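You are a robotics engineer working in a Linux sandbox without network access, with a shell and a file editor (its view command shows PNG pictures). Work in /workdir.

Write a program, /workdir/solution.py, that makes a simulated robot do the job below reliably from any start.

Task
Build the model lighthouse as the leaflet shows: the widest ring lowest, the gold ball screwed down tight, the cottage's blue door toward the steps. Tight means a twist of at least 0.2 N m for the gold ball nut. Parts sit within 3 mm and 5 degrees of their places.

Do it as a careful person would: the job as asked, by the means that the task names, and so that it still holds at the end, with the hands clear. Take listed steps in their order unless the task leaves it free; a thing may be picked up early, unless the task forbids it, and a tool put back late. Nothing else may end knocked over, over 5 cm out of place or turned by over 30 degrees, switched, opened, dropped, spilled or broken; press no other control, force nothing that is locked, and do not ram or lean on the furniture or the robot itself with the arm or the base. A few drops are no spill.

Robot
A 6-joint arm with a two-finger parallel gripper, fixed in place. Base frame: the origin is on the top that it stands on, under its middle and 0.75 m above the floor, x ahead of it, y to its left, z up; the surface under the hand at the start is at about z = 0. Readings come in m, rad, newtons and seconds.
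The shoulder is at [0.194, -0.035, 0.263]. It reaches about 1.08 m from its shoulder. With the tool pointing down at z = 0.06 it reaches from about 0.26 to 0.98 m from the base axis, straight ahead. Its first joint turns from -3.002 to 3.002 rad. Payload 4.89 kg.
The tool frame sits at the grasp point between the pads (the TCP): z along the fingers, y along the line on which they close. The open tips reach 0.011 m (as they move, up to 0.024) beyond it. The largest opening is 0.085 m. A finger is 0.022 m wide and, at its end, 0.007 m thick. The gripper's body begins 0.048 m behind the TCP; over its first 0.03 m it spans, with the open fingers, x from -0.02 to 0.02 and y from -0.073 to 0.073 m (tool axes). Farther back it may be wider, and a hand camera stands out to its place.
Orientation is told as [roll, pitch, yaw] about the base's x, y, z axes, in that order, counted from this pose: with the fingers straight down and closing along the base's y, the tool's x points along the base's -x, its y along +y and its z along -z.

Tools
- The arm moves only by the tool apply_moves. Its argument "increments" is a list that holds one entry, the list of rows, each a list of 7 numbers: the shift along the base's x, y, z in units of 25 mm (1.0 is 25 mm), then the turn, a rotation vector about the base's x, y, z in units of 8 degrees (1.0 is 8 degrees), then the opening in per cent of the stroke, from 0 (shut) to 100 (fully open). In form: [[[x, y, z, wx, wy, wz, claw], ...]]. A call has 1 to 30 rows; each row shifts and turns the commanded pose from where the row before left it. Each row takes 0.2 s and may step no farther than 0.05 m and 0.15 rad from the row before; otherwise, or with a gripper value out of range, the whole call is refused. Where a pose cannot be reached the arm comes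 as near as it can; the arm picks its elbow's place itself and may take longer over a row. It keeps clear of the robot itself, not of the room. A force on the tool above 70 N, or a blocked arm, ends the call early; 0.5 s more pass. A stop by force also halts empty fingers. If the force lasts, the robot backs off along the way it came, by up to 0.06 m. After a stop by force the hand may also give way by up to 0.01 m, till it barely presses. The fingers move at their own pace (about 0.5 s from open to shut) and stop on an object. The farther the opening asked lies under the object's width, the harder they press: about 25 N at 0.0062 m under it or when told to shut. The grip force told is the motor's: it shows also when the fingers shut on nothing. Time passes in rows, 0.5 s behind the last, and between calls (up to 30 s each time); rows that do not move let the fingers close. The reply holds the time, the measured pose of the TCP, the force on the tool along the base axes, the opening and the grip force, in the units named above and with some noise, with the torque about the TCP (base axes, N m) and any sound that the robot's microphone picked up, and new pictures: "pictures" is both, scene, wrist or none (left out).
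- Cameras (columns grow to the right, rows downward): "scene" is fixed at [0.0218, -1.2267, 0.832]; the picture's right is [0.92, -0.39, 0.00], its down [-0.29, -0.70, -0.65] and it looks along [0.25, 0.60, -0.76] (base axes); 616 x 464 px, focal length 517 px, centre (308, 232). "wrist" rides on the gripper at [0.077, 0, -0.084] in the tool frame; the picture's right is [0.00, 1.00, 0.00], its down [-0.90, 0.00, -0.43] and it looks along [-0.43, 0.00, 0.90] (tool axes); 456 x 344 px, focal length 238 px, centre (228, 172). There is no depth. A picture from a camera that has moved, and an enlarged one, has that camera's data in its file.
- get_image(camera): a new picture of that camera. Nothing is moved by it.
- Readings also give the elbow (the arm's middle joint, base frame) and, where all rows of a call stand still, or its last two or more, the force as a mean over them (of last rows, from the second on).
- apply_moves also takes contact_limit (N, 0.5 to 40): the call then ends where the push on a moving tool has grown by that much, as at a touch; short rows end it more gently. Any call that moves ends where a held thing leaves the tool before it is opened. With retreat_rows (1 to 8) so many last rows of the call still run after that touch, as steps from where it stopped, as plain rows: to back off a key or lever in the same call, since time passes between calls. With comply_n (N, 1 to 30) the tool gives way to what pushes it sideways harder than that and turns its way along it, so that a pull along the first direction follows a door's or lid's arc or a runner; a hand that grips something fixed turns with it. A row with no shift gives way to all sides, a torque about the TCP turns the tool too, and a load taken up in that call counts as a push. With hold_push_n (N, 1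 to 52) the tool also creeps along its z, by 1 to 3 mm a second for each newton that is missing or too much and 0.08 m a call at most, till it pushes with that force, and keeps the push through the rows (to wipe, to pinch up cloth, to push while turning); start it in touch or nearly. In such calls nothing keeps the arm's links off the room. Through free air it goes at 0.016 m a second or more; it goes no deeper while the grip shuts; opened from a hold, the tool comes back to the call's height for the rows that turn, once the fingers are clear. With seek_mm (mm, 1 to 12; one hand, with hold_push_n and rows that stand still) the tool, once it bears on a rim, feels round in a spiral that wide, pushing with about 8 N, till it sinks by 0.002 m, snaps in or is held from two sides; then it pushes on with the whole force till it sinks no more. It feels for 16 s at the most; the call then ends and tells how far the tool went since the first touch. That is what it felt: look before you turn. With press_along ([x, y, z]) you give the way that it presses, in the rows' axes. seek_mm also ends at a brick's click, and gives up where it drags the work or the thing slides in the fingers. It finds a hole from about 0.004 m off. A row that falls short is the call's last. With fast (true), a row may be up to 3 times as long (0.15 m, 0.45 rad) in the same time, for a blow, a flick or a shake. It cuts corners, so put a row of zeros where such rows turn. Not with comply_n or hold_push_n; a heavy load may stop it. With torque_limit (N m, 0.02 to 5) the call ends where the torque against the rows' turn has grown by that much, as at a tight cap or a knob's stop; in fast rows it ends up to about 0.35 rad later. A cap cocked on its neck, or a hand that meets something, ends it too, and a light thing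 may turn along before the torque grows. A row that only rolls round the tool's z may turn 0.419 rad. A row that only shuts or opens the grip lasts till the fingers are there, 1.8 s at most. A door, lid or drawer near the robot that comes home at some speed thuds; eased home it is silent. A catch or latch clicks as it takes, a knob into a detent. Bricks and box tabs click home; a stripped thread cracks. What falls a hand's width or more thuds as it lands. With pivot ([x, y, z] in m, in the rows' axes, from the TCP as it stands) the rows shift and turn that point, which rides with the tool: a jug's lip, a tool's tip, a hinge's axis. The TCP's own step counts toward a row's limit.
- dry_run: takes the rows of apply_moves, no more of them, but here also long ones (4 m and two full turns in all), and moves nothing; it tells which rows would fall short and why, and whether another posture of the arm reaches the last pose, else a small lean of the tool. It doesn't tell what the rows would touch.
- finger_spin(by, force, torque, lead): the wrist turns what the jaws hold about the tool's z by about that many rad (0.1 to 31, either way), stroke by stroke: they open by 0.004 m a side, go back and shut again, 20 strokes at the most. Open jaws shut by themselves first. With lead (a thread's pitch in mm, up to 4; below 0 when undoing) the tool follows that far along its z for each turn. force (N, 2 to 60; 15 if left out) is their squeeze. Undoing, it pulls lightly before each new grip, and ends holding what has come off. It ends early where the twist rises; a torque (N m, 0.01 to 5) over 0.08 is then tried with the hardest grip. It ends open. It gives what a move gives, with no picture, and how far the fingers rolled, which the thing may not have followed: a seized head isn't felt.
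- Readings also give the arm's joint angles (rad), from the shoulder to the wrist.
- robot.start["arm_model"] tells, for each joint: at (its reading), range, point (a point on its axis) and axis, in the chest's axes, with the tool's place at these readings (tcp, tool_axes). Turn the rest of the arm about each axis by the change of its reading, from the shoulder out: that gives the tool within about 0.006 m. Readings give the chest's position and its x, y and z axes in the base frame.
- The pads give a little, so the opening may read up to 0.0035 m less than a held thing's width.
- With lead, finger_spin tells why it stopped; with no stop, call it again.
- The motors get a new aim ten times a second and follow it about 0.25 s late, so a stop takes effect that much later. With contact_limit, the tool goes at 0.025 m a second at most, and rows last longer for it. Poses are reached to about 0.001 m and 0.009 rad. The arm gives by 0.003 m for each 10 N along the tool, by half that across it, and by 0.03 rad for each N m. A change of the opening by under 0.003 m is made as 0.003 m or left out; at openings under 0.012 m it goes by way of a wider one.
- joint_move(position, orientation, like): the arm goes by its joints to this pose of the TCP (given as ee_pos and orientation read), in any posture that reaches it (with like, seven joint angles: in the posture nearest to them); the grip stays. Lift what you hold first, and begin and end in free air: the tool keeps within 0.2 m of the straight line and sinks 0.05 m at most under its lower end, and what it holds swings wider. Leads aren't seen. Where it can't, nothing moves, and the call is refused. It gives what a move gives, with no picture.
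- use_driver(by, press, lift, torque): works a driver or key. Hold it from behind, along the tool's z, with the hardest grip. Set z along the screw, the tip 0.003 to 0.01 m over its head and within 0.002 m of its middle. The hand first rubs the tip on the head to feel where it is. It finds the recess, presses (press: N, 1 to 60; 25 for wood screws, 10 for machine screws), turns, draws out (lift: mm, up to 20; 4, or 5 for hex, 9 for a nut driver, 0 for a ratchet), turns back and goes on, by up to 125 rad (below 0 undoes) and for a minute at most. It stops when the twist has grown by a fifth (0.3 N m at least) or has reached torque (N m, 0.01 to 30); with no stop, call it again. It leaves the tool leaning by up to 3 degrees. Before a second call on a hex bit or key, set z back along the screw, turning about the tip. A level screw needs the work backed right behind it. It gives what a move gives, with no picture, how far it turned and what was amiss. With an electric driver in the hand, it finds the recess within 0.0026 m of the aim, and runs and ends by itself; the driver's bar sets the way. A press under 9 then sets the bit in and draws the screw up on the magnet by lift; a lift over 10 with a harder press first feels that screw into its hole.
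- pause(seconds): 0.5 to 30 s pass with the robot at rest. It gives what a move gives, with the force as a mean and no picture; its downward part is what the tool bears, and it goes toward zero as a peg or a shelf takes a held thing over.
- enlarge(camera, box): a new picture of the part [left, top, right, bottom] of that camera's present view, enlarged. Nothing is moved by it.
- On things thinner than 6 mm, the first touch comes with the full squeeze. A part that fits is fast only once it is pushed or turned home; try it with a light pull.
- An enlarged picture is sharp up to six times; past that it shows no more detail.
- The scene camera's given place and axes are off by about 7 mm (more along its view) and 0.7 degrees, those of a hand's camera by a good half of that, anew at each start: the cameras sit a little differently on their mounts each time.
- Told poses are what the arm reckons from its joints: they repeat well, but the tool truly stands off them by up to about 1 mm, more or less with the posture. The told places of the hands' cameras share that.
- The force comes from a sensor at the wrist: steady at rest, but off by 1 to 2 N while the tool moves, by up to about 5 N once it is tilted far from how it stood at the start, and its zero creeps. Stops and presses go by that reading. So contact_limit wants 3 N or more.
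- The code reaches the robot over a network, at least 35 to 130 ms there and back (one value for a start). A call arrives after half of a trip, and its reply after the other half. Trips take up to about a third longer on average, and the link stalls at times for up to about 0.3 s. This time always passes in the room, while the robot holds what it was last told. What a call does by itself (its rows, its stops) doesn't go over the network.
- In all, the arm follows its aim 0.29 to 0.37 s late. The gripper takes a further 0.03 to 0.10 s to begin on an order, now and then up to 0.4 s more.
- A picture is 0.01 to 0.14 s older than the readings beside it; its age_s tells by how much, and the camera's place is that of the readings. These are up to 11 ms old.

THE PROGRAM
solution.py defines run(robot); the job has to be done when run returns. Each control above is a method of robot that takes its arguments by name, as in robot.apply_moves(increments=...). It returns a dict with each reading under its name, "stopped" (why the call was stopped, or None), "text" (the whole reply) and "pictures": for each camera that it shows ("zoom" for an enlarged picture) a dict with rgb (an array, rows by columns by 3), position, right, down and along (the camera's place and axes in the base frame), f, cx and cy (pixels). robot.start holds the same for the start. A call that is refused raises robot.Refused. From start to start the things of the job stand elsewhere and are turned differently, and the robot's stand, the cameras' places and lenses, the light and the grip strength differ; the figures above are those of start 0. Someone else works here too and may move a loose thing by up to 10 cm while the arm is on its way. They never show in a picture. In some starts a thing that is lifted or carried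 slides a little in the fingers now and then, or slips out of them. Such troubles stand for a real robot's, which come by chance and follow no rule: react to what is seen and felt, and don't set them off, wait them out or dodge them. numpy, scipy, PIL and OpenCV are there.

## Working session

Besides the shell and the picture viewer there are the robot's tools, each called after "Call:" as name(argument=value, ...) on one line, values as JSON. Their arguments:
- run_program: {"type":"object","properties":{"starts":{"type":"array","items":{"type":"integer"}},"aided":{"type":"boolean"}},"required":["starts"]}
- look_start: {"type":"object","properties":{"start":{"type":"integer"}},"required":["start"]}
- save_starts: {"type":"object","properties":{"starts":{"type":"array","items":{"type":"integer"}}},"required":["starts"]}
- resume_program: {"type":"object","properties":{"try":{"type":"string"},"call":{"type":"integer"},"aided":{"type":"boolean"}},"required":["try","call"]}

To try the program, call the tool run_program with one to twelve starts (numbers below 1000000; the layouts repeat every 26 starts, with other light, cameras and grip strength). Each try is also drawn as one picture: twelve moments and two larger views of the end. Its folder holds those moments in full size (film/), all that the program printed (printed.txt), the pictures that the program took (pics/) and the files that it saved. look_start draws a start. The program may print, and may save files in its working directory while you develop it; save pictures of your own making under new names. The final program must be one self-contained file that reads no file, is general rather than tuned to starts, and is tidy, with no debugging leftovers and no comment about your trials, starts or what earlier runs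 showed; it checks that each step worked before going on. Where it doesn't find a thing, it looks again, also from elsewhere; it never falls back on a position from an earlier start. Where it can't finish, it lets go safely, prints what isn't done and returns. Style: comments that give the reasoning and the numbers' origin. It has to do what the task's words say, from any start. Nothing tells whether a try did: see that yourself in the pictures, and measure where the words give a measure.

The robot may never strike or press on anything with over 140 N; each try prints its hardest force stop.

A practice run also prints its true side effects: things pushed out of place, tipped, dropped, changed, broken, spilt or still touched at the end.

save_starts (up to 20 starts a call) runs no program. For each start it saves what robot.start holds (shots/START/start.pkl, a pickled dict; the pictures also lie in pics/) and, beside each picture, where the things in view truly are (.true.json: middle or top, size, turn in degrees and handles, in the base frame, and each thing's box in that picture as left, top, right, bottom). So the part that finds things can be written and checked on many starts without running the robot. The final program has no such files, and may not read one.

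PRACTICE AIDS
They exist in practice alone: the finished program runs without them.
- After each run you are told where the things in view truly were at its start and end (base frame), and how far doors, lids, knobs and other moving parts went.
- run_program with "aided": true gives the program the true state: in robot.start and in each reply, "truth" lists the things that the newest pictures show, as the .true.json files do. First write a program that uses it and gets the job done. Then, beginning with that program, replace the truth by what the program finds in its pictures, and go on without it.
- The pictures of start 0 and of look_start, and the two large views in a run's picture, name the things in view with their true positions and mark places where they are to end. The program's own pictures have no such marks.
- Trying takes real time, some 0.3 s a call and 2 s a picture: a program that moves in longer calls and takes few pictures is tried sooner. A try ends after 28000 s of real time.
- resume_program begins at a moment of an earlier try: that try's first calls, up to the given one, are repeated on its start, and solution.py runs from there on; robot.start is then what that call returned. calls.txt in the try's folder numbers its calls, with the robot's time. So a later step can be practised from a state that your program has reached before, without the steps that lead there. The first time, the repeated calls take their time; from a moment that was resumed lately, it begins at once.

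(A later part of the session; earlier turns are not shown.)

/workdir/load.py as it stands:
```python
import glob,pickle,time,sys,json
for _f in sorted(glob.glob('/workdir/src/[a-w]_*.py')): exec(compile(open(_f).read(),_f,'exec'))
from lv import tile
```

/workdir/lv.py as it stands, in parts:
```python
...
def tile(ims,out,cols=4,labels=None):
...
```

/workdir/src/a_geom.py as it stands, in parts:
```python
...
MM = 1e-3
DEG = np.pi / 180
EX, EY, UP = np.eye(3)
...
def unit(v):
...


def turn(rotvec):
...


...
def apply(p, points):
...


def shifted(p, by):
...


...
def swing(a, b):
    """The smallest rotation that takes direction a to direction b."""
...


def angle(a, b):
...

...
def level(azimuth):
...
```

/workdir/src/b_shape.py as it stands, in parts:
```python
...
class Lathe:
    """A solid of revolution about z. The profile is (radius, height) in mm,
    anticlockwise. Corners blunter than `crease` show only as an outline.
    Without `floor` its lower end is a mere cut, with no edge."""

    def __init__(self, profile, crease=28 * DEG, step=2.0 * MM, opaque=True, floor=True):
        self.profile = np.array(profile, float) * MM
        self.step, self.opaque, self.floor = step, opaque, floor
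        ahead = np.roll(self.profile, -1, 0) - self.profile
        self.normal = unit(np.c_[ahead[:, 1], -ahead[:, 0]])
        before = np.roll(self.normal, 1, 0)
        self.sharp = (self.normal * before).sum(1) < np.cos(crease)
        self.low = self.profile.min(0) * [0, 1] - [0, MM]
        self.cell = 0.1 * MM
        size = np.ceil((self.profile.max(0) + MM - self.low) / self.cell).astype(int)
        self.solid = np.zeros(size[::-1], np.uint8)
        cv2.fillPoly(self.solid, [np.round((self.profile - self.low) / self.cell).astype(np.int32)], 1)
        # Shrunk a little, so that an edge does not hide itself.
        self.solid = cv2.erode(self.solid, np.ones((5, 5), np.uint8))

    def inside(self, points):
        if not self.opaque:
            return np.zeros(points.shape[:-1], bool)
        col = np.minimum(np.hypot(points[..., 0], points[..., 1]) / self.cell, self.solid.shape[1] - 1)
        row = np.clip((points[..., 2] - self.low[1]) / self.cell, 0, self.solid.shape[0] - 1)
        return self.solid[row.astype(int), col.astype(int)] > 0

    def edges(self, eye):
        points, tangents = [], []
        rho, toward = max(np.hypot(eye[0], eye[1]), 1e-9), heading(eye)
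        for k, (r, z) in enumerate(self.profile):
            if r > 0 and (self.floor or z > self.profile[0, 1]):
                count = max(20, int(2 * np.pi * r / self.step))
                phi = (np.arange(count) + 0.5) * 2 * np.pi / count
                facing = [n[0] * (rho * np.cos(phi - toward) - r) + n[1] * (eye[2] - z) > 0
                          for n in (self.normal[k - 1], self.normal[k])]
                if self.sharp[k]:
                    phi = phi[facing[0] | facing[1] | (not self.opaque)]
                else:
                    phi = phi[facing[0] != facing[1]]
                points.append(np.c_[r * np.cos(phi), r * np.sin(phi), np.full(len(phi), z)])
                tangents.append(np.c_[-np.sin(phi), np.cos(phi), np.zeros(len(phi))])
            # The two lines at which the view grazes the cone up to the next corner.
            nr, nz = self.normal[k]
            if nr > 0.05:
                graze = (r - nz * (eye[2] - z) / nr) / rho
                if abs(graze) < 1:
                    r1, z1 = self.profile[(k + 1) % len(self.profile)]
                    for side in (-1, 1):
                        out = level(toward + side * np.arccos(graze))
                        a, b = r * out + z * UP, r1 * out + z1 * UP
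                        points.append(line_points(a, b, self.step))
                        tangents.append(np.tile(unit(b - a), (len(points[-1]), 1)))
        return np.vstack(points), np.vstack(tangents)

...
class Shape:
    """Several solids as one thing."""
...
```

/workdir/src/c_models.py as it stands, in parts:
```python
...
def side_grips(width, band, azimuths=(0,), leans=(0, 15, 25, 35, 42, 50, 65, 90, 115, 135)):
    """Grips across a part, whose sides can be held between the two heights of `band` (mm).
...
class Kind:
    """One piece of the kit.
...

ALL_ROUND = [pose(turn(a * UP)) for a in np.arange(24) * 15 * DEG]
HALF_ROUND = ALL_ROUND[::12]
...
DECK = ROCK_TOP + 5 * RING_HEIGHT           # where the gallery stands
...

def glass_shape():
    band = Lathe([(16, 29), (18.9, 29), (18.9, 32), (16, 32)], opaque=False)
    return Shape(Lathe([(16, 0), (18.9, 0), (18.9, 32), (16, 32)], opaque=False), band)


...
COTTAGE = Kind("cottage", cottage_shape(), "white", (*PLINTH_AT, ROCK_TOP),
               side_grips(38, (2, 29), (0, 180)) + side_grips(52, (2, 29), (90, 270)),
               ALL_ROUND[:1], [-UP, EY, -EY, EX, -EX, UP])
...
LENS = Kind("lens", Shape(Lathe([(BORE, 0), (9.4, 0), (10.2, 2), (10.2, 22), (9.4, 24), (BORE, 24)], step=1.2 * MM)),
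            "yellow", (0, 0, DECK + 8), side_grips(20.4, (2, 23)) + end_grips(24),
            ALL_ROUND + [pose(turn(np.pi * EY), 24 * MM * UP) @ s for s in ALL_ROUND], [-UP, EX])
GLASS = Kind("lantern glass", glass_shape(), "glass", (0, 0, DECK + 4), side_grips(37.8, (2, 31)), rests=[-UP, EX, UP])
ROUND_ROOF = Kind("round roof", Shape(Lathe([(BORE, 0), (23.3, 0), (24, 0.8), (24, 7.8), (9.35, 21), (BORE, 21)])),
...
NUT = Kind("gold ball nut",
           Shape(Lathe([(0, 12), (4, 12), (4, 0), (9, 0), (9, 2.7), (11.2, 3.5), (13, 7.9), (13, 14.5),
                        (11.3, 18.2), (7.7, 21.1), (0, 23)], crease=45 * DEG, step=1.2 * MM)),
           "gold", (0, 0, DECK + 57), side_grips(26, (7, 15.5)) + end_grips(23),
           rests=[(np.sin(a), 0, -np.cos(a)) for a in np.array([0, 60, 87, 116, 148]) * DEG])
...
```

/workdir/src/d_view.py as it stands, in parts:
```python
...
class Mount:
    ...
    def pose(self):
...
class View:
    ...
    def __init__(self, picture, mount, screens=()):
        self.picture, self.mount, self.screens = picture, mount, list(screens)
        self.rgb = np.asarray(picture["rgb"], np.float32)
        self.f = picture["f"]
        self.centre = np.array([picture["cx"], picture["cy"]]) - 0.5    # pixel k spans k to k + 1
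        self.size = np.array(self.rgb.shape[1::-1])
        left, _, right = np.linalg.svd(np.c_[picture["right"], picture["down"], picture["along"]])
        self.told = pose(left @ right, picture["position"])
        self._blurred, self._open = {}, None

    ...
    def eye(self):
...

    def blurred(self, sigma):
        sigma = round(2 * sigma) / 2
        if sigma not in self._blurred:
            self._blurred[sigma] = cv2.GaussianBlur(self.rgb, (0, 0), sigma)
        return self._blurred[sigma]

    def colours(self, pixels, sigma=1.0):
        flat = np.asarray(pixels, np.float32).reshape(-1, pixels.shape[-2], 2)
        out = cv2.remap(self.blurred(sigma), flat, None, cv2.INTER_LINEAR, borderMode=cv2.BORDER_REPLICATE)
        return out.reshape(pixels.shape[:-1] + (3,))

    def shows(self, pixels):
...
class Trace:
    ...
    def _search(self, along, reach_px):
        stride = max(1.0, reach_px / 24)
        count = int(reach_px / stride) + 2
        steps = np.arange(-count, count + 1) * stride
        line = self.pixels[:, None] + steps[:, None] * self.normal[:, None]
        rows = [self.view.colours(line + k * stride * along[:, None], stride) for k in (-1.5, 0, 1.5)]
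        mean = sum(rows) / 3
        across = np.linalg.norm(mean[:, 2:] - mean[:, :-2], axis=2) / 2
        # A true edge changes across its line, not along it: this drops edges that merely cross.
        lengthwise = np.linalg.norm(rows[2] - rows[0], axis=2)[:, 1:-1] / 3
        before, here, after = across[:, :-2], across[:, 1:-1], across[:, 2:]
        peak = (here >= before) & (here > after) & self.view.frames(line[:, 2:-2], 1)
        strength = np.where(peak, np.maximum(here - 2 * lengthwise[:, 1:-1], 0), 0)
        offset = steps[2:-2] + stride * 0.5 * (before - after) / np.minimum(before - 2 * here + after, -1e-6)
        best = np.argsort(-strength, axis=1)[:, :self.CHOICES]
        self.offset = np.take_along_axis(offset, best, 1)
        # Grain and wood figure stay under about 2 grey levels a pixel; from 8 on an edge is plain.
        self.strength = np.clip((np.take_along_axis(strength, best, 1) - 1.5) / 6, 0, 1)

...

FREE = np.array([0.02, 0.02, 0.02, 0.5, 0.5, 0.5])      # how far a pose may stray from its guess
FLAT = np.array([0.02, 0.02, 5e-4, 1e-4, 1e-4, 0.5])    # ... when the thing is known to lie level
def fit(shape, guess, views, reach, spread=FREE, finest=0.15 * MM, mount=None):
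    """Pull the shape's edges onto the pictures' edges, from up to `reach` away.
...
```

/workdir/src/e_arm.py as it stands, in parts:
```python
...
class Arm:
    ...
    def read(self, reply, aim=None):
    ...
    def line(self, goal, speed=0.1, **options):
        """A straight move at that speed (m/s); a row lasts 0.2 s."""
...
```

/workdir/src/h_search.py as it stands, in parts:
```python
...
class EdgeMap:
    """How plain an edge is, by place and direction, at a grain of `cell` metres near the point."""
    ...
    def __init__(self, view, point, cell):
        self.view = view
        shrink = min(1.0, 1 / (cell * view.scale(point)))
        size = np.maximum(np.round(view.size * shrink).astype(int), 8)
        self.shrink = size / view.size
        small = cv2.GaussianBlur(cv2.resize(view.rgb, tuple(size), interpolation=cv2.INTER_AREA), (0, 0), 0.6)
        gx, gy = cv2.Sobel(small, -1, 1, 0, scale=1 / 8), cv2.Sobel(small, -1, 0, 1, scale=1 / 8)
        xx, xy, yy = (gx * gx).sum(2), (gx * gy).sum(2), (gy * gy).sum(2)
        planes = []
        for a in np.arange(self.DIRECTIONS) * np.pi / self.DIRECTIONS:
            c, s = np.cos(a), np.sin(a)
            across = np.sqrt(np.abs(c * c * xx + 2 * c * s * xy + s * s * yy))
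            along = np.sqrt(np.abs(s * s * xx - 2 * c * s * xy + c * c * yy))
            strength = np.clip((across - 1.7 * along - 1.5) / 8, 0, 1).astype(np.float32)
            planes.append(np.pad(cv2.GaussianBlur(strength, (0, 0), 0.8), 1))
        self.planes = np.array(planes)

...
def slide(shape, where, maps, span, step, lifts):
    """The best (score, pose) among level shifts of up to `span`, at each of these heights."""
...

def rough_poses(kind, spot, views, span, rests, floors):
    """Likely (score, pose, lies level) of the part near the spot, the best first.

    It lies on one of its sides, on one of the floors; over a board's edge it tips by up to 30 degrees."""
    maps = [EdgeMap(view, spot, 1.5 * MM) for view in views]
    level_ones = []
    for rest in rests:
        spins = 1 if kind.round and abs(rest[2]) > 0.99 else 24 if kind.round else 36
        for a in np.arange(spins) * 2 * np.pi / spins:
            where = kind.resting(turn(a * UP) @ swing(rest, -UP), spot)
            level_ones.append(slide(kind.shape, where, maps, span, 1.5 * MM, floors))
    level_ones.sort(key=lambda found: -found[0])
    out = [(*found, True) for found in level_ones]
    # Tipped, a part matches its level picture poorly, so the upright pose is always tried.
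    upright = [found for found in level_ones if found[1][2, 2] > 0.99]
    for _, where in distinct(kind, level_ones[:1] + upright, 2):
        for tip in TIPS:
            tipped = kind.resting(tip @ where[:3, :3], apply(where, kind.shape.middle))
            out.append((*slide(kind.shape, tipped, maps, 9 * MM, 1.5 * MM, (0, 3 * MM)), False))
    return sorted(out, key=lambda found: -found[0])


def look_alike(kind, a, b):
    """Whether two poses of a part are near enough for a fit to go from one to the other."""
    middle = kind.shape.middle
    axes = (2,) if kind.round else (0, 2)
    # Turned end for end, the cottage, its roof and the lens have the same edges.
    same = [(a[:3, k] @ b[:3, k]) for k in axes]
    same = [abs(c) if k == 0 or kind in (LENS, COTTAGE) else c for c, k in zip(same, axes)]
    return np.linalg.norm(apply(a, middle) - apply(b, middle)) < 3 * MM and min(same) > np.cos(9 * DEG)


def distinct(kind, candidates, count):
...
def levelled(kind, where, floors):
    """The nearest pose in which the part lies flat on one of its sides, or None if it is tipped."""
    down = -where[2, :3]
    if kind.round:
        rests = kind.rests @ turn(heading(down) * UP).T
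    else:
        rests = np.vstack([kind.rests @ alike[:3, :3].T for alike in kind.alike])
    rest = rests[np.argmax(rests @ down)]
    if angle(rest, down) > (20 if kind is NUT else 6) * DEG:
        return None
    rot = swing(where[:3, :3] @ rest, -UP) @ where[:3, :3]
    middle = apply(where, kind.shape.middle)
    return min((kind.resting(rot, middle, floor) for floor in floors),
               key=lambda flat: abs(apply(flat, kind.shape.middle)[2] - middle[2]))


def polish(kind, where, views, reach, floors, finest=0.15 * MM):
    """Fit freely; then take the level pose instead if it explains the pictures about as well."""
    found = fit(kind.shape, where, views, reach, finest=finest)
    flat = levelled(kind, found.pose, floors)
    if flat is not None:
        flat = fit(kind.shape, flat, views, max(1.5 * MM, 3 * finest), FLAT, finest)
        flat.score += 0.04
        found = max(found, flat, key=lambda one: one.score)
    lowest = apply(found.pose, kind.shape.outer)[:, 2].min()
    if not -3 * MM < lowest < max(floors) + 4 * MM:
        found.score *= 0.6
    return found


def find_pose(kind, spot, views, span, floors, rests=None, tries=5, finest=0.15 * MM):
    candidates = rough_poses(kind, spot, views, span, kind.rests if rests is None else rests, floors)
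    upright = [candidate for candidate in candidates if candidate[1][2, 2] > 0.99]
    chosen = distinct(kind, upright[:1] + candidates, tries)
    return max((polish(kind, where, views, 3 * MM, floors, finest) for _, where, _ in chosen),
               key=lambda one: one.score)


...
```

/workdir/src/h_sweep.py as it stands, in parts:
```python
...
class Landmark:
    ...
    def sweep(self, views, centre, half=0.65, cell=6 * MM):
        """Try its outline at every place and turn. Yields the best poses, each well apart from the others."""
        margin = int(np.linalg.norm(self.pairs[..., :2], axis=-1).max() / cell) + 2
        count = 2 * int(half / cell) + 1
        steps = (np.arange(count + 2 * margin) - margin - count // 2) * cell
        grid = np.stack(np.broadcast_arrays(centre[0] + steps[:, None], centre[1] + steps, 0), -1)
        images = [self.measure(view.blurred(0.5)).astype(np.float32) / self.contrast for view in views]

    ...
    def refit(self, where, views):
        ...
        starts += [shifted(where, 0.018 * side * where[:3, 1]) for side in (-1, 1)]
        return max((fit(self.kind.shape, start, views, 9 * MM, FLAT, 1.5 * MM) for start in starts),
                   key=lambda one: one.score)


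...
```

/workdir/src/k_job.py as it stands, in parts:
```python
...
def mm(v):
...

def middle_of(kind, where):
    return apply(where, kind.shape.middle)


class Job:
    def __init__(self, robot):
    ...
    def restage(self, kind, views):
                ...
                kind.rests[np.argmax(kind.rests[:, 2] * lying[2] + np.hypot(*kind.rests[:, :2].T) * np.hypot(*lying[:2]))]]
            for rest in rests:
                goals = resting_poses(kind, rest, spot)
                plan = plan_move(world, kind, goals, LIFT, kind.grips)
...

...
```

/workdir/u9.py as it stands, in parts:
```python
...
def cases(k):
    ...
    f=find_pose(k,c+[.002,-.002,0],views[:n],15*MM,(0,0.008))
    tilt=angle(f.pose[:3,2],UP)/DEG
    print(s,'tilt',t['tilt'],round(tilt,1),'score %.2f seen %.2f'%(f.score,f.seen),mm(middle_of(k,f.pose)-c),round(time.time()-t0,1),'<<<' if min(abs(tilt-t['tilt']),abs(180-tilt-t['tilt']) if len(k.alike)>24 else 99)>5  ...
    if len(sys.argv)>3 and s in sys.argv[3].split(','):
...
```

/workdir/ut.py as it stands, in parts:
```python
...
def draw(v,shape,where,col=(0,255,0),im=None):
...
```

View /workdir/v/a.png

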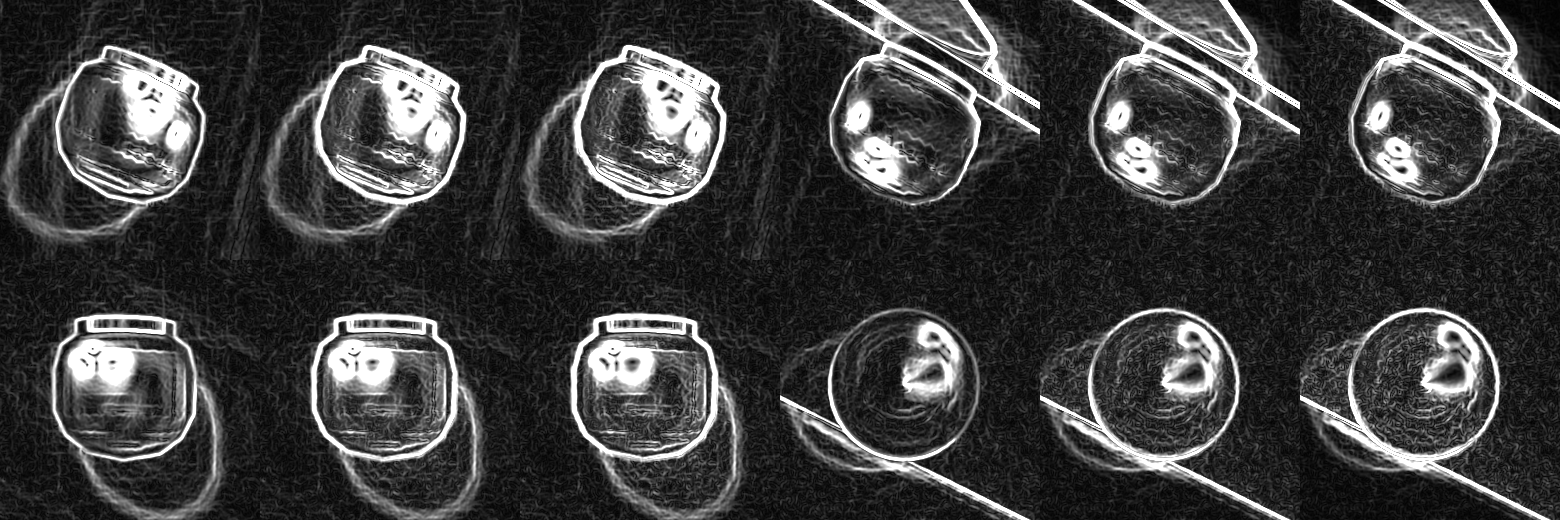

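```bash
cd /workdir && python3 - <<'EOF'
def sub(f,a,b):
    s=open('/workdir/src/'+f).read(); assert s.count(a)==1,(f,a,s.count(a)); open('/workdir/src/'+f,'w').write(s.replace(a,b))
sub('d_view.py','''        self.rgb = np.asarray(picture["rgb"], np.float32)
''','''        self.rgb = np.asarray(picture["rgb"], np.float32)
        # Edges are sought on a square-root scale, on which dark ones count as much as bright ones.
        self.tone = 20 * np.sqrt(self.rgb + 8)
''')
sub('d_view.py','''    def blurred(self, sigma):
        sigma = round(2 * sigma) / 2
        if sigma not in self._blurred:
            self._blurred[sigma] = cv2.GaussianBlur(self.rgb, (0, 0), sigma)
        return self._blurred[sigma]

    def colours(self, pixels, sigma=1.0):
        flat = np.asarray(pixels, np.float32).reshape(-1, pixels.shape[-2], 2)
        out = cv2.remap(self.blurred(sigma), flat, None, cv2.INTER_LINEAR, borderMode=cv2.BORDER_REPLICATE)
        return out.reshape(pixels.shape[:-1] + (3,))
''','''    def tones(self, pixels, sigma):
        sigma = round(2 * sigma) / 2
        if sigma not in self._blurred:
            self._blurred[sigma] = cv2.GaussianBlur(self.tone, (0, 0), sigma)
        flat = np.asarray(pixels, np.float32).reshape(-1, pixels.shape[-2], 2)
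        out = cv2.remap(self._blurred[sigma], flat, None, cv2.INTER_LINEAR, borderMode=cv2.BORDER_REPLICATE)
        return out.reshape(pixels.shape[:-1] + (3,))

    def colours(self, pixels):
        return (self.tones(pixels, 1.0) / 20) ** 2 - 8
''')
sub('d_view.py','self.view.colours(line + k','self.view.tones(line + k')
sub('h_search.py','cv2.resize(view.rgb,','cv2.resize(view.tone,')
sub('h_sweep.py','self.measure(view.blurred(0.5))','self.measure(view.rgb)')
sub('b_shape.py','''    Without `floor` its lower end is a mere cut, with no edge."""

    def __init__(self, profile, crease=28 * DEG, step=2.0 * MM, opaque=True, floor=True):
        self.profile = np.array(profile, float) * MM
        self.step, self.opaque, self.floor = step, opaque, floor
''','''    A corner in a straight run is a painted line. Without `floor` its lower
    end is a mere cut, with no edge."""

    def __init__(self, profile, crease=28 * DEG, step=2.0 * MM, floor=True):
        self.profile = np.array(profile, float) * MM
        self.step, self.floor = step, floor
''')
sub('b_shape.py','''        before = np.roll(self.normal, 1, 0)
        self.sharp = (self.normal * before).sum(1) < np.cos(crease)
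''','''        bend = (self.normal * np.roll(self.normal, 1, 0)).sum(1)
        self.sharp = (bend < np.cos(crease)) | (bend > 0.99999)
''')
sub('b_shape.py','''        if not self.opaque:
            return np.zeros(points.shape[:-1], bool)
        col =''','''        col =''')
sub('b_shape.py',' | (not self.opaque)]',']')
sub('c_models.py','''def glass_shape():
    band = Lathe([(16, 29), (18.9, 29), (18.9, 32), (16, 32)], opaque=False)
    return Shape(Lathe([(16, 0), (18.9, 0), (18.9, 32), (16, 32)], opaque=False), band)
''','''def either_way_up(height):
    return ALL_ROUND + [pose(turn(np.pi * EY), height * MM * UP) @ spin for spin in ALL_ROUND]
''')
sub('c_models.py','''ALL_ROUND + [pose(turn(np.pi * EY), 24 * MM * UP) @ s for s in ALL_ROUND], [-UP, EX])''','either_way_up(24), [-UP, EX])')
sub('c_models.py','''GLASS = Kind("lantern glass", glass_shape(), "glass", (0, 0, DECK + 4), side_grips(37.8, (2, 31)), rests=[-UP, EX, UP])''',
'''GLASS = Kind("lantern glass", Shape(Lathe([(16, 0), (18.9, 0), (18.9, 3), (18.9, 29), (18.9, 32), (16, 32)])),
             "glass", (0, 0, DECK + 4), side_grips(37.8, (2, 31)), either_way_up(32), [-UP, EX])''')
sub('h_search.py','kind in (LENS, COTTAGE)','kind in (LENS, GLASS, COTTAGE)')
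sub('h_search.py','the cottage, its roof and the lens have','the cottage, its roof, the lens and the glass have')
sub('h_search.py','''def find_pose(kind, spot, views, span, floors, rests=None, tries=5, finest=0.15 * MM):
    candidates = rough_poses(kind, spot, views, span, kind.rests if rests is None else rests, floors)
    upright = [candidate for candidate in candidates if candidate[1][2, 2] > 0.99]
    chosen = distinct(kind, upright[:1] + candidates, tries)
    return max((polish(kind, where, views, 3 * MM, floors, finest) for _, where, _ in chosen),
               key=lambda one: one.score)
''','''def find_pose(kind, spot, views, span, floors, tries=5, finest=0.15 * MM):
    candidates = rough_poses(kind, spot, views, span, floors)
    upright = [candidate for candidate in candidates if candidate[1][2, 2] > 0.99]
    return best_fit(polish(kind, where, views, 3 * MM, floors, finest)
                    for _, where in distinct(kind, upright[:1] + candidates, tries))


AXES = [np.sin(tilt) * level(a) + np.cos(tilt) * UP for tilt in np.arange(13) * 15 * DEG
        for a in np.linspace(0, 2 * np.pi, max(1, round(24 * np.sin(tilt))), endpoint=False)]


def find_collar(where, views, floors):
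    """The nut's attitude shows only by its small collar, so every axis is tried at a fine grain."""
    middle = middle_of(NUT, where)
    maps = [EdgeMap(view, middle, 0.6 * MM) for view in views]
    candidates = [slide(NUT.shape, pose(rot, middle - rot @ NUT.shape.middle), maps, 3 * MM, 0.6 * MM,
                        np.arange(-3, 4) * MM) for rot in (swing(UP, axis) for axis in AXES)]
    chosen = distinct(NUT, candidates[:1] + sorted(candidates, key=lambda found: -found[0]), 6)
    return best_fit(polish(NUT, where, views, 1.5 * MM, floors) for _, where in chosen)
''')
sub('h_search.py','''def rough_poses(kind, spot, views, span, rests, floors):
    """Likely (score, pose, lies level)''','''def rough_poses(kind, spot, views, span, floors):
    """Likely (score, pose)''')
sub('h_search.py','for rest in rests:\n        spins','for rest in kind.rests:\n        spins')
sub('h_search.py','out = [(*found, True) for found in level_ones]','out = list(level_ones)')
sub('h_search.py','out.append((*slide(kind.shape, tipped, maps, 9 * MM, 1.5 * MM, (0, 3 * MM)), False))','out.append(slide(kind.shape, tipped, maps, 9 * MM, 1.5 * MM, (0, 3 * MM)))')
sub('h_search.py','(20 if kind is NUT else 6) * DEG','(20 if kind is NUT and rest[2] < -0.99 else 6) * DEG')
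sub('h_search.py','found = max(found, flat, key=lambda one: one.score)','found = best_fit([found, flat])')
sub('d_view.py','''FREE = np.array''','''def best_fit(fits):
    return max(fits, key=lambda one: one.score)


FREE = np.array''')
sub('h_sweep.py','''        return max((fit(self.kind.shape, start, views, 9 * MM, FLAT, 1.5 * MM) for start in starts),
                   key=lambda one: one.score)''','''        return best_fit(fit(self.kind.shape, start, views, 9 * MM, FLAT, 1.5 * MM) for start in starts)''')
sub('k_job.py','''def middle_of(kind, where):
    return apply(where, kind.shape.middle)


''','')
sub('c_models.py','''ALL_ROUND = [pose''','''def middle_of(kind, where):
    return apply(where, kind.shape.middle)


ALL_ROUND = [pose''')
EOF
cat > sub.py <<'EOF'
def sub(f,a,b):
    s=open('/workdir/src/'+f).read(); assert s.count(a)==1,(f,a,s.count(a)); open('/workdir/src/'+f,'w').write(s.replace(a,b))
EOF
sed -i 's/^    tilt=angle/    if k is NUT: f=find_collar(f.pose,views[:n],(0,0.008))\n    tilt=angle/' u9.py
export OMP_NUM_THREADS=1; python3 u9.py 'lantern glass' 2 > v/g.txt & python3 u9.py 'gold ball nut' 3 53,63,76; wait; cat v/g.txt
```

```text
52 tilt 0 0.0 score 0.76 seen 0.97 [-1.4, 1.3, 2.0] 3.9 
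53 tilt 85 24.3 score 0.48 seen 0.97 [0.4, 0.5, 0.6] 4.1 <<<
54 tilt 0 0.0 score 0.83 seen 0.96 [0.8, 1.1, -0.6] 4.0 
55 tilt 0 0.0 score 0.81 seen 1.00 [0.1, -1.3, -0.8] 3.8 
56 tilt 85 27.8 score 0.52 seen 0.96 [-0.2, 0.6, 0.4] 3.9 <<<
57 tilt 0 0.0 score 0.74 seen 0.96 [-0.8, -0.1, -0.5] 4.1 
58 tilt 0 0.0 score 0.80 seen 0.96 [0.9, -0.5, -0.1] 4.2 
59 tilt 0 0.0 score 0.82 seen 1.00 [-0.2, 0.8, -2.1] 4.1 
60 tilt 0 0.0 score 0.86 seen 1.00 [-0.9, -0.0, -0.7] 3.7 
61 tilt 0 0.0 score 0.78 seen 1.00 [-0.2, 0.2, 0.9] 3.9 
62 tilt 0 0.0 score 0.78 seen 1.00 [0.3, 0.0, -1.0] 3.9 
63 tilt 85 0.0 score 0.53 seen 1.00 [-0.6, 0.5, -0.1] 4.1 <<<
64 tilt 0 0.0 score 0.88 seen 1.00 [0.2, -0.4, 0.6] 4.0 
65 tilt 0 35.6 score 0.64 seen 0.94 [-0.8, -0.3, 0.9] 3.9 <<<
66 tilt 0 0.0 score 0.83 seen 1.00 [-0.4, 0.0, 0.1] 4.0 
67 tilt 0 0.0 score 0.84 seen 0.97 [-0.2, 0.5, 0.8] 4.0 
69 tilt 0 0.0 score 0.83 seen 1.00 [0.0, -0.3, -1.6] 4.1 
70 tilt 0 0.0 score 0.80 seen 1.00 [0.4, 0.2, -0.1] 4.1 
71 tilt 0 0.0 score 0.86 seen 1.00 [0.1, -0.2, -0.1] 4.0 
72 tilt 0 0.0 score 0.82 seen 1.00 [-0.5, -0.3, -0.1] 4.2 
73 tilt 0 0.0 score 0.80 seen 1.00 [-0.7, 0.4, 1.3] 3.9 
74 tilt 0 0.0 score 0.80 seen 1.00 [-1.4, -0.1, -0.0] 4.1 
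76 tilt 116 6.7 score 0.52 seen 0.96 [-3.1, -0.4, 1.5] 4.0 <<<
52 tilt 0 0.0 score 0.41 seen 0.99 [2.3, -0.4, 1.7] 0.6 
53 tilt 0 0.0 score 0.65 seen 1.00 [0.1, 0.3, 0.5] 0.7 
54 tilt 0 0.0 score 0.66 seen 1.00 [0.6, 1.7, 0.4] 0.7 
55 tilt 0 0.0 score 0.61 seen 1.00 [0.3, 0.2, 0.5] 0.6 
56 tilt 0 0.0 score 0.76 seen 1.00 [-1.0, 0.6, 1.2] 0.6 
57 tilt 0 0.0 score 0.62 seen 1.00 [-0.8, 2.2, 1.2] 0.7 
58 tilt 0 0.0 score 0.59 seen 1.00 [0.6, -0.4, 1.1] 0.6 
59 tilt 0 0.0 score 0.57 seen 1.00 [-0.4, 0.7, -0.3] 0.6 
60 tilt 0 0.0 score 0.65 seen 1.00 [-0.6, -0.3, 0.5] 0.6 
61 tilt 0 0.0 score 0.68 seen 1.00 [0.4, 0.2, 1.5] 0.6 
62 tilt 0 0.0 score 0.63 seen 1.00 [1.7, 0.2, 0.6] 0.7 
63 tilt 0 0.0 score 0.61 seen 1.00 [1.1, 0.3, 0.5] 0.6 
64 tilt 0 0.0 score 0.66 seen 1.00 [1.4, 0.6, 2.0] 0.7 
65 tilt 0 0.0 score 0.64 seen 1.00 [-1.3, -2.5, 1.3] 0.6 
66 tilt 0 0.0 score 0.65 seen 1.00 [-0.8, 0.4, 0.7] 0.6 
67 tilt 0 0.2 score 0.67 seen 1.00 [-0.5, 0.9, 2.6] 0.7 
69 tilt 0 0.0 score 0.69 seen 1.00 [0.5, 1.6, -0.1] 0.6 
70 tilt 0 0.1 score 0.60 seen 1.00 [-0.7, 1.6, 2.0] 0.6 
71 tilt 20 19.5 score 0.47 seen 1.00 [0.7, -0.1, 2.5] 0.5 
72 tilt 19 19.2 score 0.52 seen 1.00 [-1.1, -0.6, 1.6] 0.6 
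73 tilt 0 0.0 score 0.60 seen 1.00 [0.1, 0.6, 2.0] 0.7 
74 tilt 0 0.0 score 0.61 seen 1.00 [0.8, 1.2, 2.0] 0.6 
76 tilt 17 17.6 score 0.51 seen 1.00 [-2.0, 2.3, 1.2] 0.6 
```

View /workdir/v/a.png

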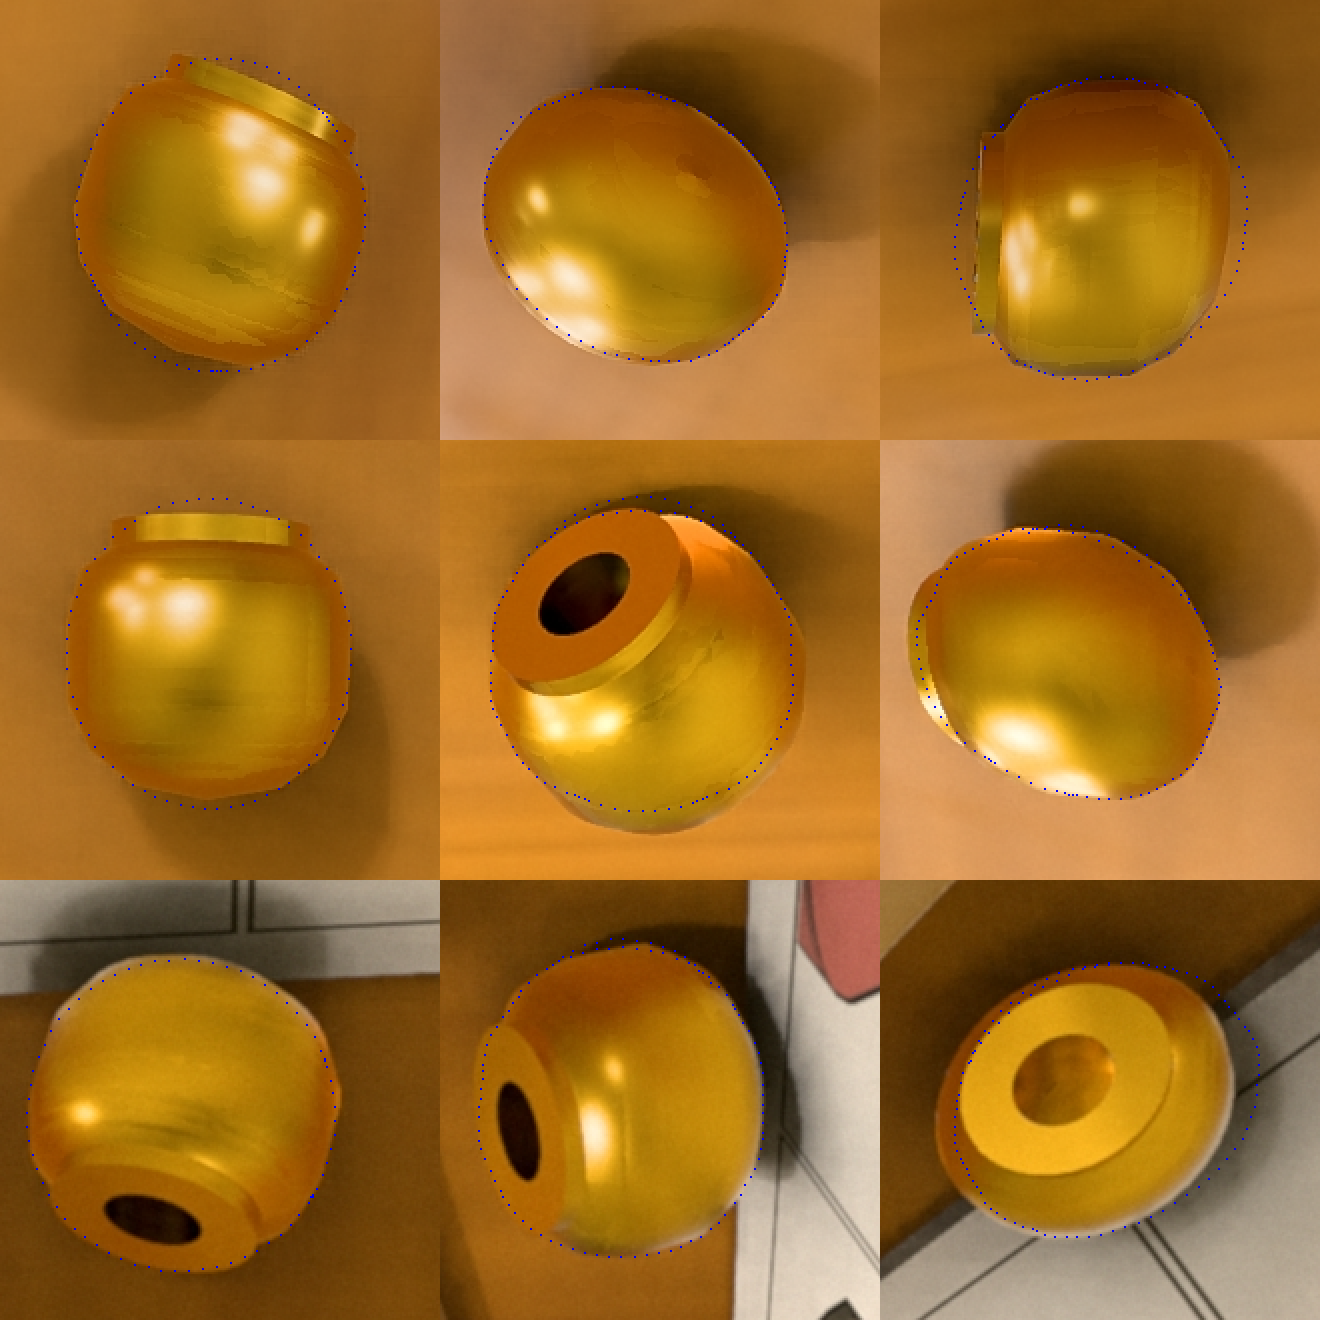

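```bash
cd /workdir && cat > u11.py <<'EOF'
exec(open('u9.py').read().split("if __name__")[0])
INIT={'53':(-0.45,0.9,85),'63':(0,1,85),'76':(0.15,-1,116),'56':(-0.5,0.85,85)}
C={}
for s,t,views in cases(NUT):
    if s in INIT:
        x,y,tl=INIT[s]; d=unit((views[0].eye[:3,:3]@[x,y,0])*[1,1,0]); ax=np.sin(tl*DEG)*d+np.cos(tl*DEG)*UP
        rot=swing(UP,ax); C[s]=(pose(rot,np.array(t['centre'])-rot@NUT.shape.middle),views)
if __name__=='__main__':
  ims=[]
  for s,(P,views) in C.items():
    f=fit(NUT.shape,P,views,2*MM); print(s,f.score,angle(f.pose[:3,2],UP)/DEG,mm(f.shifts))
    for v,sh in zip(views,f.shifts): ims.append(cv2.resize(draw(v,NUT.shape,shifted(f.pose,sh),(0,0,255))[72:272,128:328],None,fx=2,fy=2,interpolation=cv2.INTER_NEAREST))
  tile(ims,'v/a.png',3)
EOF
python3 u11.py
```

```text
53 0.5376372360936873 83.2792960578151 [[-0.5, -0.5, 0.4], [0.4, -0.0, -0.3], [0.0, 0.5, -0.1]]
56 0.623434564181685 77.57488765706496 [[0.5, 0.1, 0.3], [-0.8, -1.2, -0.3], [0.3, 1.1, 0.0]]
63 0.6169615875647068 82.3795614205244 [[-0.7, -1.0, 0.3], [-0.6, 0.8, -0.1], [1.2, 0.2, -0.2]]
76 0.4261227391519577 115.05446232948475 [[-0.0, 1.7, 0.2], [0.3, 0.6, -0.4], [-0.2, -2.2, 0.3]]
```

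View /workdir/v/a.png

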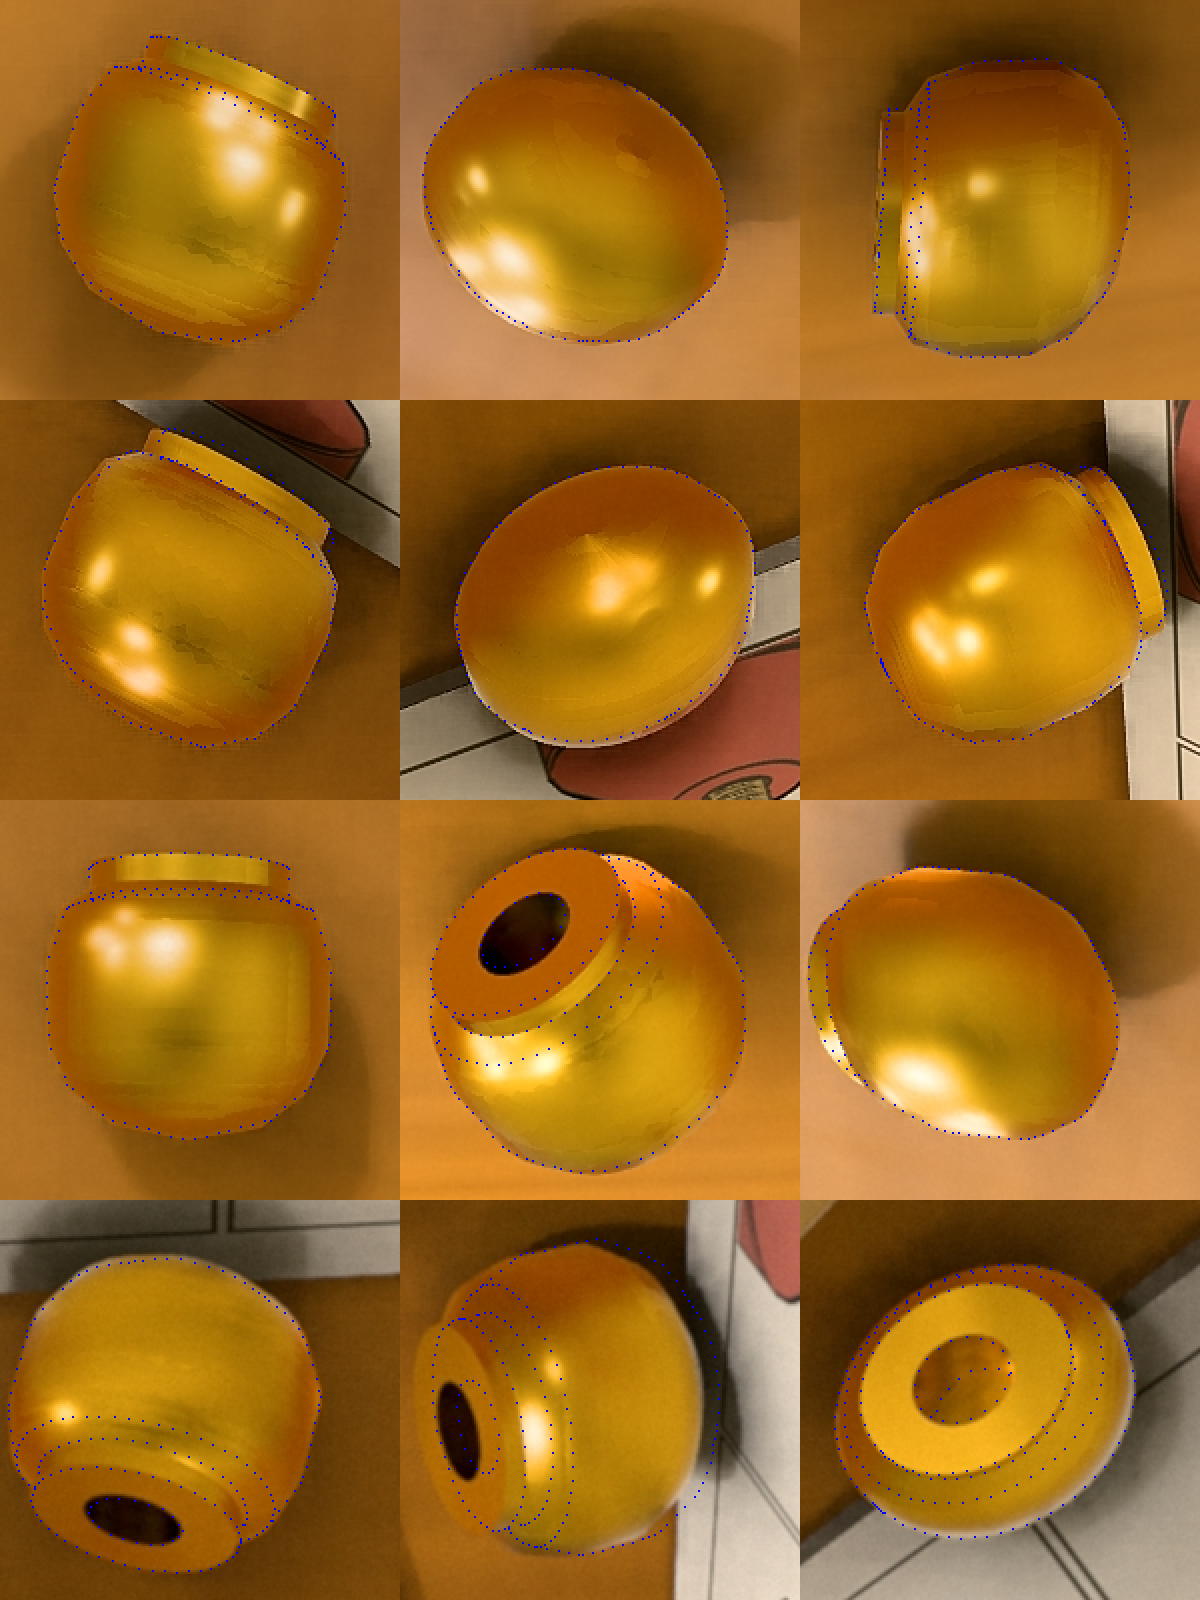

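```bash
cd /workdir && python3 - <<'EOF'
from sub import sub
sub('c_models.py','''[(0, 12), (4, 12), (4, 0), (9, 0), (9, 2.7), (11.2, 3.5), (13, 7.9), (13, 14.5),
                        (11.3, 18.2), (7.7, 21.1), (0, 23)], crease=45 * DEG''','''[(0, 20), (4, 12), (4, 0), (9, 0), (9, 2.7), (11.2, 3.5), (13, 7.9), (13, 14.5),
                        (11.3, 18.2), (7.7, 21.1), (0, 23)], crease=55 * DEG''')
sub('h_search.py','''    candidates = [slide(NUT.shape, pose(rot, middle - rot @ NUT.shape.middle), maps, 3 * MM, 0.6 * MM,
                        np.arange(-3, 4) * MM) for rot in (swing(UP, axis) for axis in AXES)]
''','''    candidates = []
    for rot in (swing(UP, axis) for axis in AXES):
        start = pose(rot, middle - rot @ NUT.shape.middle)
        # At this grain the views do not agree on the place, so each is matched by itself.
        scores, poses = zip(*[slide(NUT.shape, start, [edges], 4.2 * MM, 0.6 * MM, (0,)) for edges in maps])
        candidates.append((sum(scores), pose(rot, np.mean(poses, axis=0)[:3, 3])))
''')
sub('h_search.py','polish(NUT, where, views, 1.5 * MM, floors)','polish(NUT, where, views, 3 * MM, floors)')
EOF
sed -i "s/,round(time.time()-t0,1),/,mm(np.linalg.norm(f.shifts,axis=1)),round(time.time()-t0,1),/" u9.py
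export OMP_NUM_THREADS=1; python3 u9.py 'lens' 2 > v/g.txt & python3 u9.py 'gold ball nut' 3 53,63,76; wait; cat v/g.txt
```

```text
52 tilt 0 0.0 score 0.76 seen 0.97 [-1.4, 1.2, 2.0] [2.0, 1.5, 1.0] 3.5 
53 tilt 85 60.0 score 0.50 seen 0.98 [1.2, 0.3, 0.9] [0.9, 1.3, 0.5] 3.5 <<<
54 tilt 0 0.0 score 0.83 seen 0.96 [0.8, 1.1, -0.6] [0.3, 0.6, 0.5] 3.6 
55 tilt 0 0.0 score 0.81 seen 1.00 [0.1, -1.3, -0.8] [1.1, 0.5, 0.8] 3.7 
56 tilt 85 82.5 score 0.64 seen 0.98 [-0.9, 0.7, 0.8] [0.9, 1.5, 1.0] 3.7 
57 tilt 0 0.0 score 0.74 seen 0.96 [-0.8, -0.1, -0.5] [1.4, 2.0, 1.1] 3.9 
58 tilt 0 0.0 score 0.80 seen 0.96 [0.9, -0.5, -0.1] [0.4, 0.8, 0.8] 3.7 
59 tilt 0 0.0 score 0.83 seen 1.00 [-0.2, 0.8, -2.1] [1.7, 1.3, 0.9] 3.8 
60 tilt 0 0.0 score 0.86 seen 1.00 [-0.9, -0.0, -0.7] [1.3, 0.9, 0.9] 3.6 
61 tilt 0 0.0 score 0.79 seen 1.00 [-0.3, 0.2, 0.9] [0.6, 0.7, 0.4] 3.8 
62 tilt 0 0.0 score 0.78 seen 1.00 [0.3, 0.0, -1.0] [0.9, 0.5, 0.9] 3.6 
63 tilt 85 0.0 score 0.53 seen 1.00 [-0.7, 0.5, -0.2] [0.7, 0.6, 1.2] 3.7 <<<
64 tilt 0 0.0 score 0.89 seen 1.00 [0.2, -0.4, 0.6] [0.6, 0.9, 1.2] 3.7 
65 tilt 0 0.0 score 0.72 seen 0.93 [-1.1, -0.8, 1.5] [1.6, 1.0, 0.9] 3.5 
66 tilt 0 0.0 score 0.83 seen 1.00 [-0.5, 0.0, 0.1] [0.7, 0.8, 0.8] 3.6 
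67 tilt 0 0.0 score 0.84 seen 0.97 [-0.2, 0.5, 0.8] [0.6, 1.1, 1.0] 3.5 
69 tilt 0 0.0 score 0.83 seen 1.00 [-0.0, -0.3, -1.7] [1.7, 1.0, 0.9] 3.7 
70 tilt 0 0.0 score 0.80 seen 1.00 [0.4, 0.2, -0.1] [1.0, 0.7, 0.7] 3.4 
71 tilt 0 0.0 score 0.86 seen 1.00 [0.1, -0.2, -0.1] [0.7, 1.1, 1.3] 3.8 
72 tilt 0 0.0 score 0.82 seen 1.00 [-0.5, -0.3, -0.1] [0.7, 0.8, 0.9] 3.6 
73 tilt 0 0.0 score 0.81 seen 1.00 [-0.7, 0.4, 1.3] [1.6, 1.3, 1.2] 3.3 
74 tilt 0 0.0 score 0.80 seen 1.00 [-1.4, -0.1, 0.3] [1.1, 0.8, 0.8] 3.8 
76 tilt 116 42.5 score 0.69 seen 1.00 [-2.7, -1.1, -0.1] [2.1, 1.3, 2.0] 3.3 <<<
52 tilt 0 0.0 score 0.83 seen 0.89 [-0.9, -1.0, 3.2] [2.3, 2.0] 0.7 
53 tilt 0 0.0 score 0.90 seen 0.89 [0.0, 0.2, 1.5] [1.0, 0.7] 0.7 
54 tilt 0 0.0 score 0.85 seen 0.89 [0.5, 1.6, 1.1] [0.7, 0.4] 0.7 
55 tilt 90 90.0 score 0.75 seen 0.97 [0.3, -0.9, 1.6] [0.7, 0.5] 0.8 
56 tilt 0 0.0 score 0.87 seen 0.88 [0.0, 0.0, 1.7] [1.6, 1.4] 0.7 
57 tilt 0 0.0 score 0.79 seen 1.00 [-0.4, 2.8, 1.2] [0.6, 0.3] 0.7 
58 tilt 0 0.0 score 0.84 seen 0.89 [0.8, -0.5, 1.2] [0.6, 0.2] 0.7 
59 tilt 90 90.0 score 0.73 seen 0.97 [-0.6, 0.5, 1.4] [0.6, 0.6] 0.7 
60 tilt 0 0.0 score 0.91 seen 1.00 [-0.3, -0.2, 1.3] [1.0, 0.8] 0.7 
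61 tilt 0 0.0 score 0.85 seen 1.00 [0.2, 0.7, 2.0] [0.8, 0.5] 0.7 
62 tilt 0 0.0 score 0.79 seen 1.00 [1.6, -0.6, 1.5] [0.6, 0.5] 0.7 
63 tilt 0 0.0 score 0.86 seen 1.00 [0.1, -0.2, 1.6] [1.3, 1.0] 0.7 
64 tilt 90 90.0 score 0.74 seen 0.93 [0.7, 0.8, 3.0] [1.5, 1.2] 0.8 
65 tilt 0 0.0 score 0.85 seen 0.89 [-0.7, -2.1, 2.2] [1.4, 0.9] 0.7 
66 tilt 0 0.0 score 0.87 seen 1.00 [-0.7, 0.4, 1.4] [1.2, 0.9] 0.7 
67 tilt 0 0.0 score 0.90 seen 0.89 [-0.4, 0.3, 2.7] [1.6, 1.4] 0.7 
69 tilt 90 90.0 score 0.76 seen 0.98 [-0.5, 0.5, 0.7] [0.7, 0.8] 0.7 
70 tilt 0 0.0 score 0.82 seen 1.00 [-0.3, 1.3, 2.0] [1.2, 1.0] 0.7 
71 tilt 0 0.0 score 0.82 seen 1.00 [-0.0, 0.2, 1.6] [0.8, 0.5] 0.7 
72 tilt 90 90.0 score 0.76 seen 0.97 [-1.4, -1.5, 2.5] [1.6, 1.4] 0.8 
73 tilt 0 0.0 score 0.81 seen 0.89 [-0.1, -0.9, 3.0] [1.9, 1.7] 0.7 
74 tilt 90 90.0 score 0.69 seen 0.95 [0.6, 0.8, 3.0] [1.5, 1.0] 0.8 
76 tilt 0 0.0 score 0.78 seen 1.00 [-0.4, -0.0, 0.1] [2.3, 2.3] 0.6 
```

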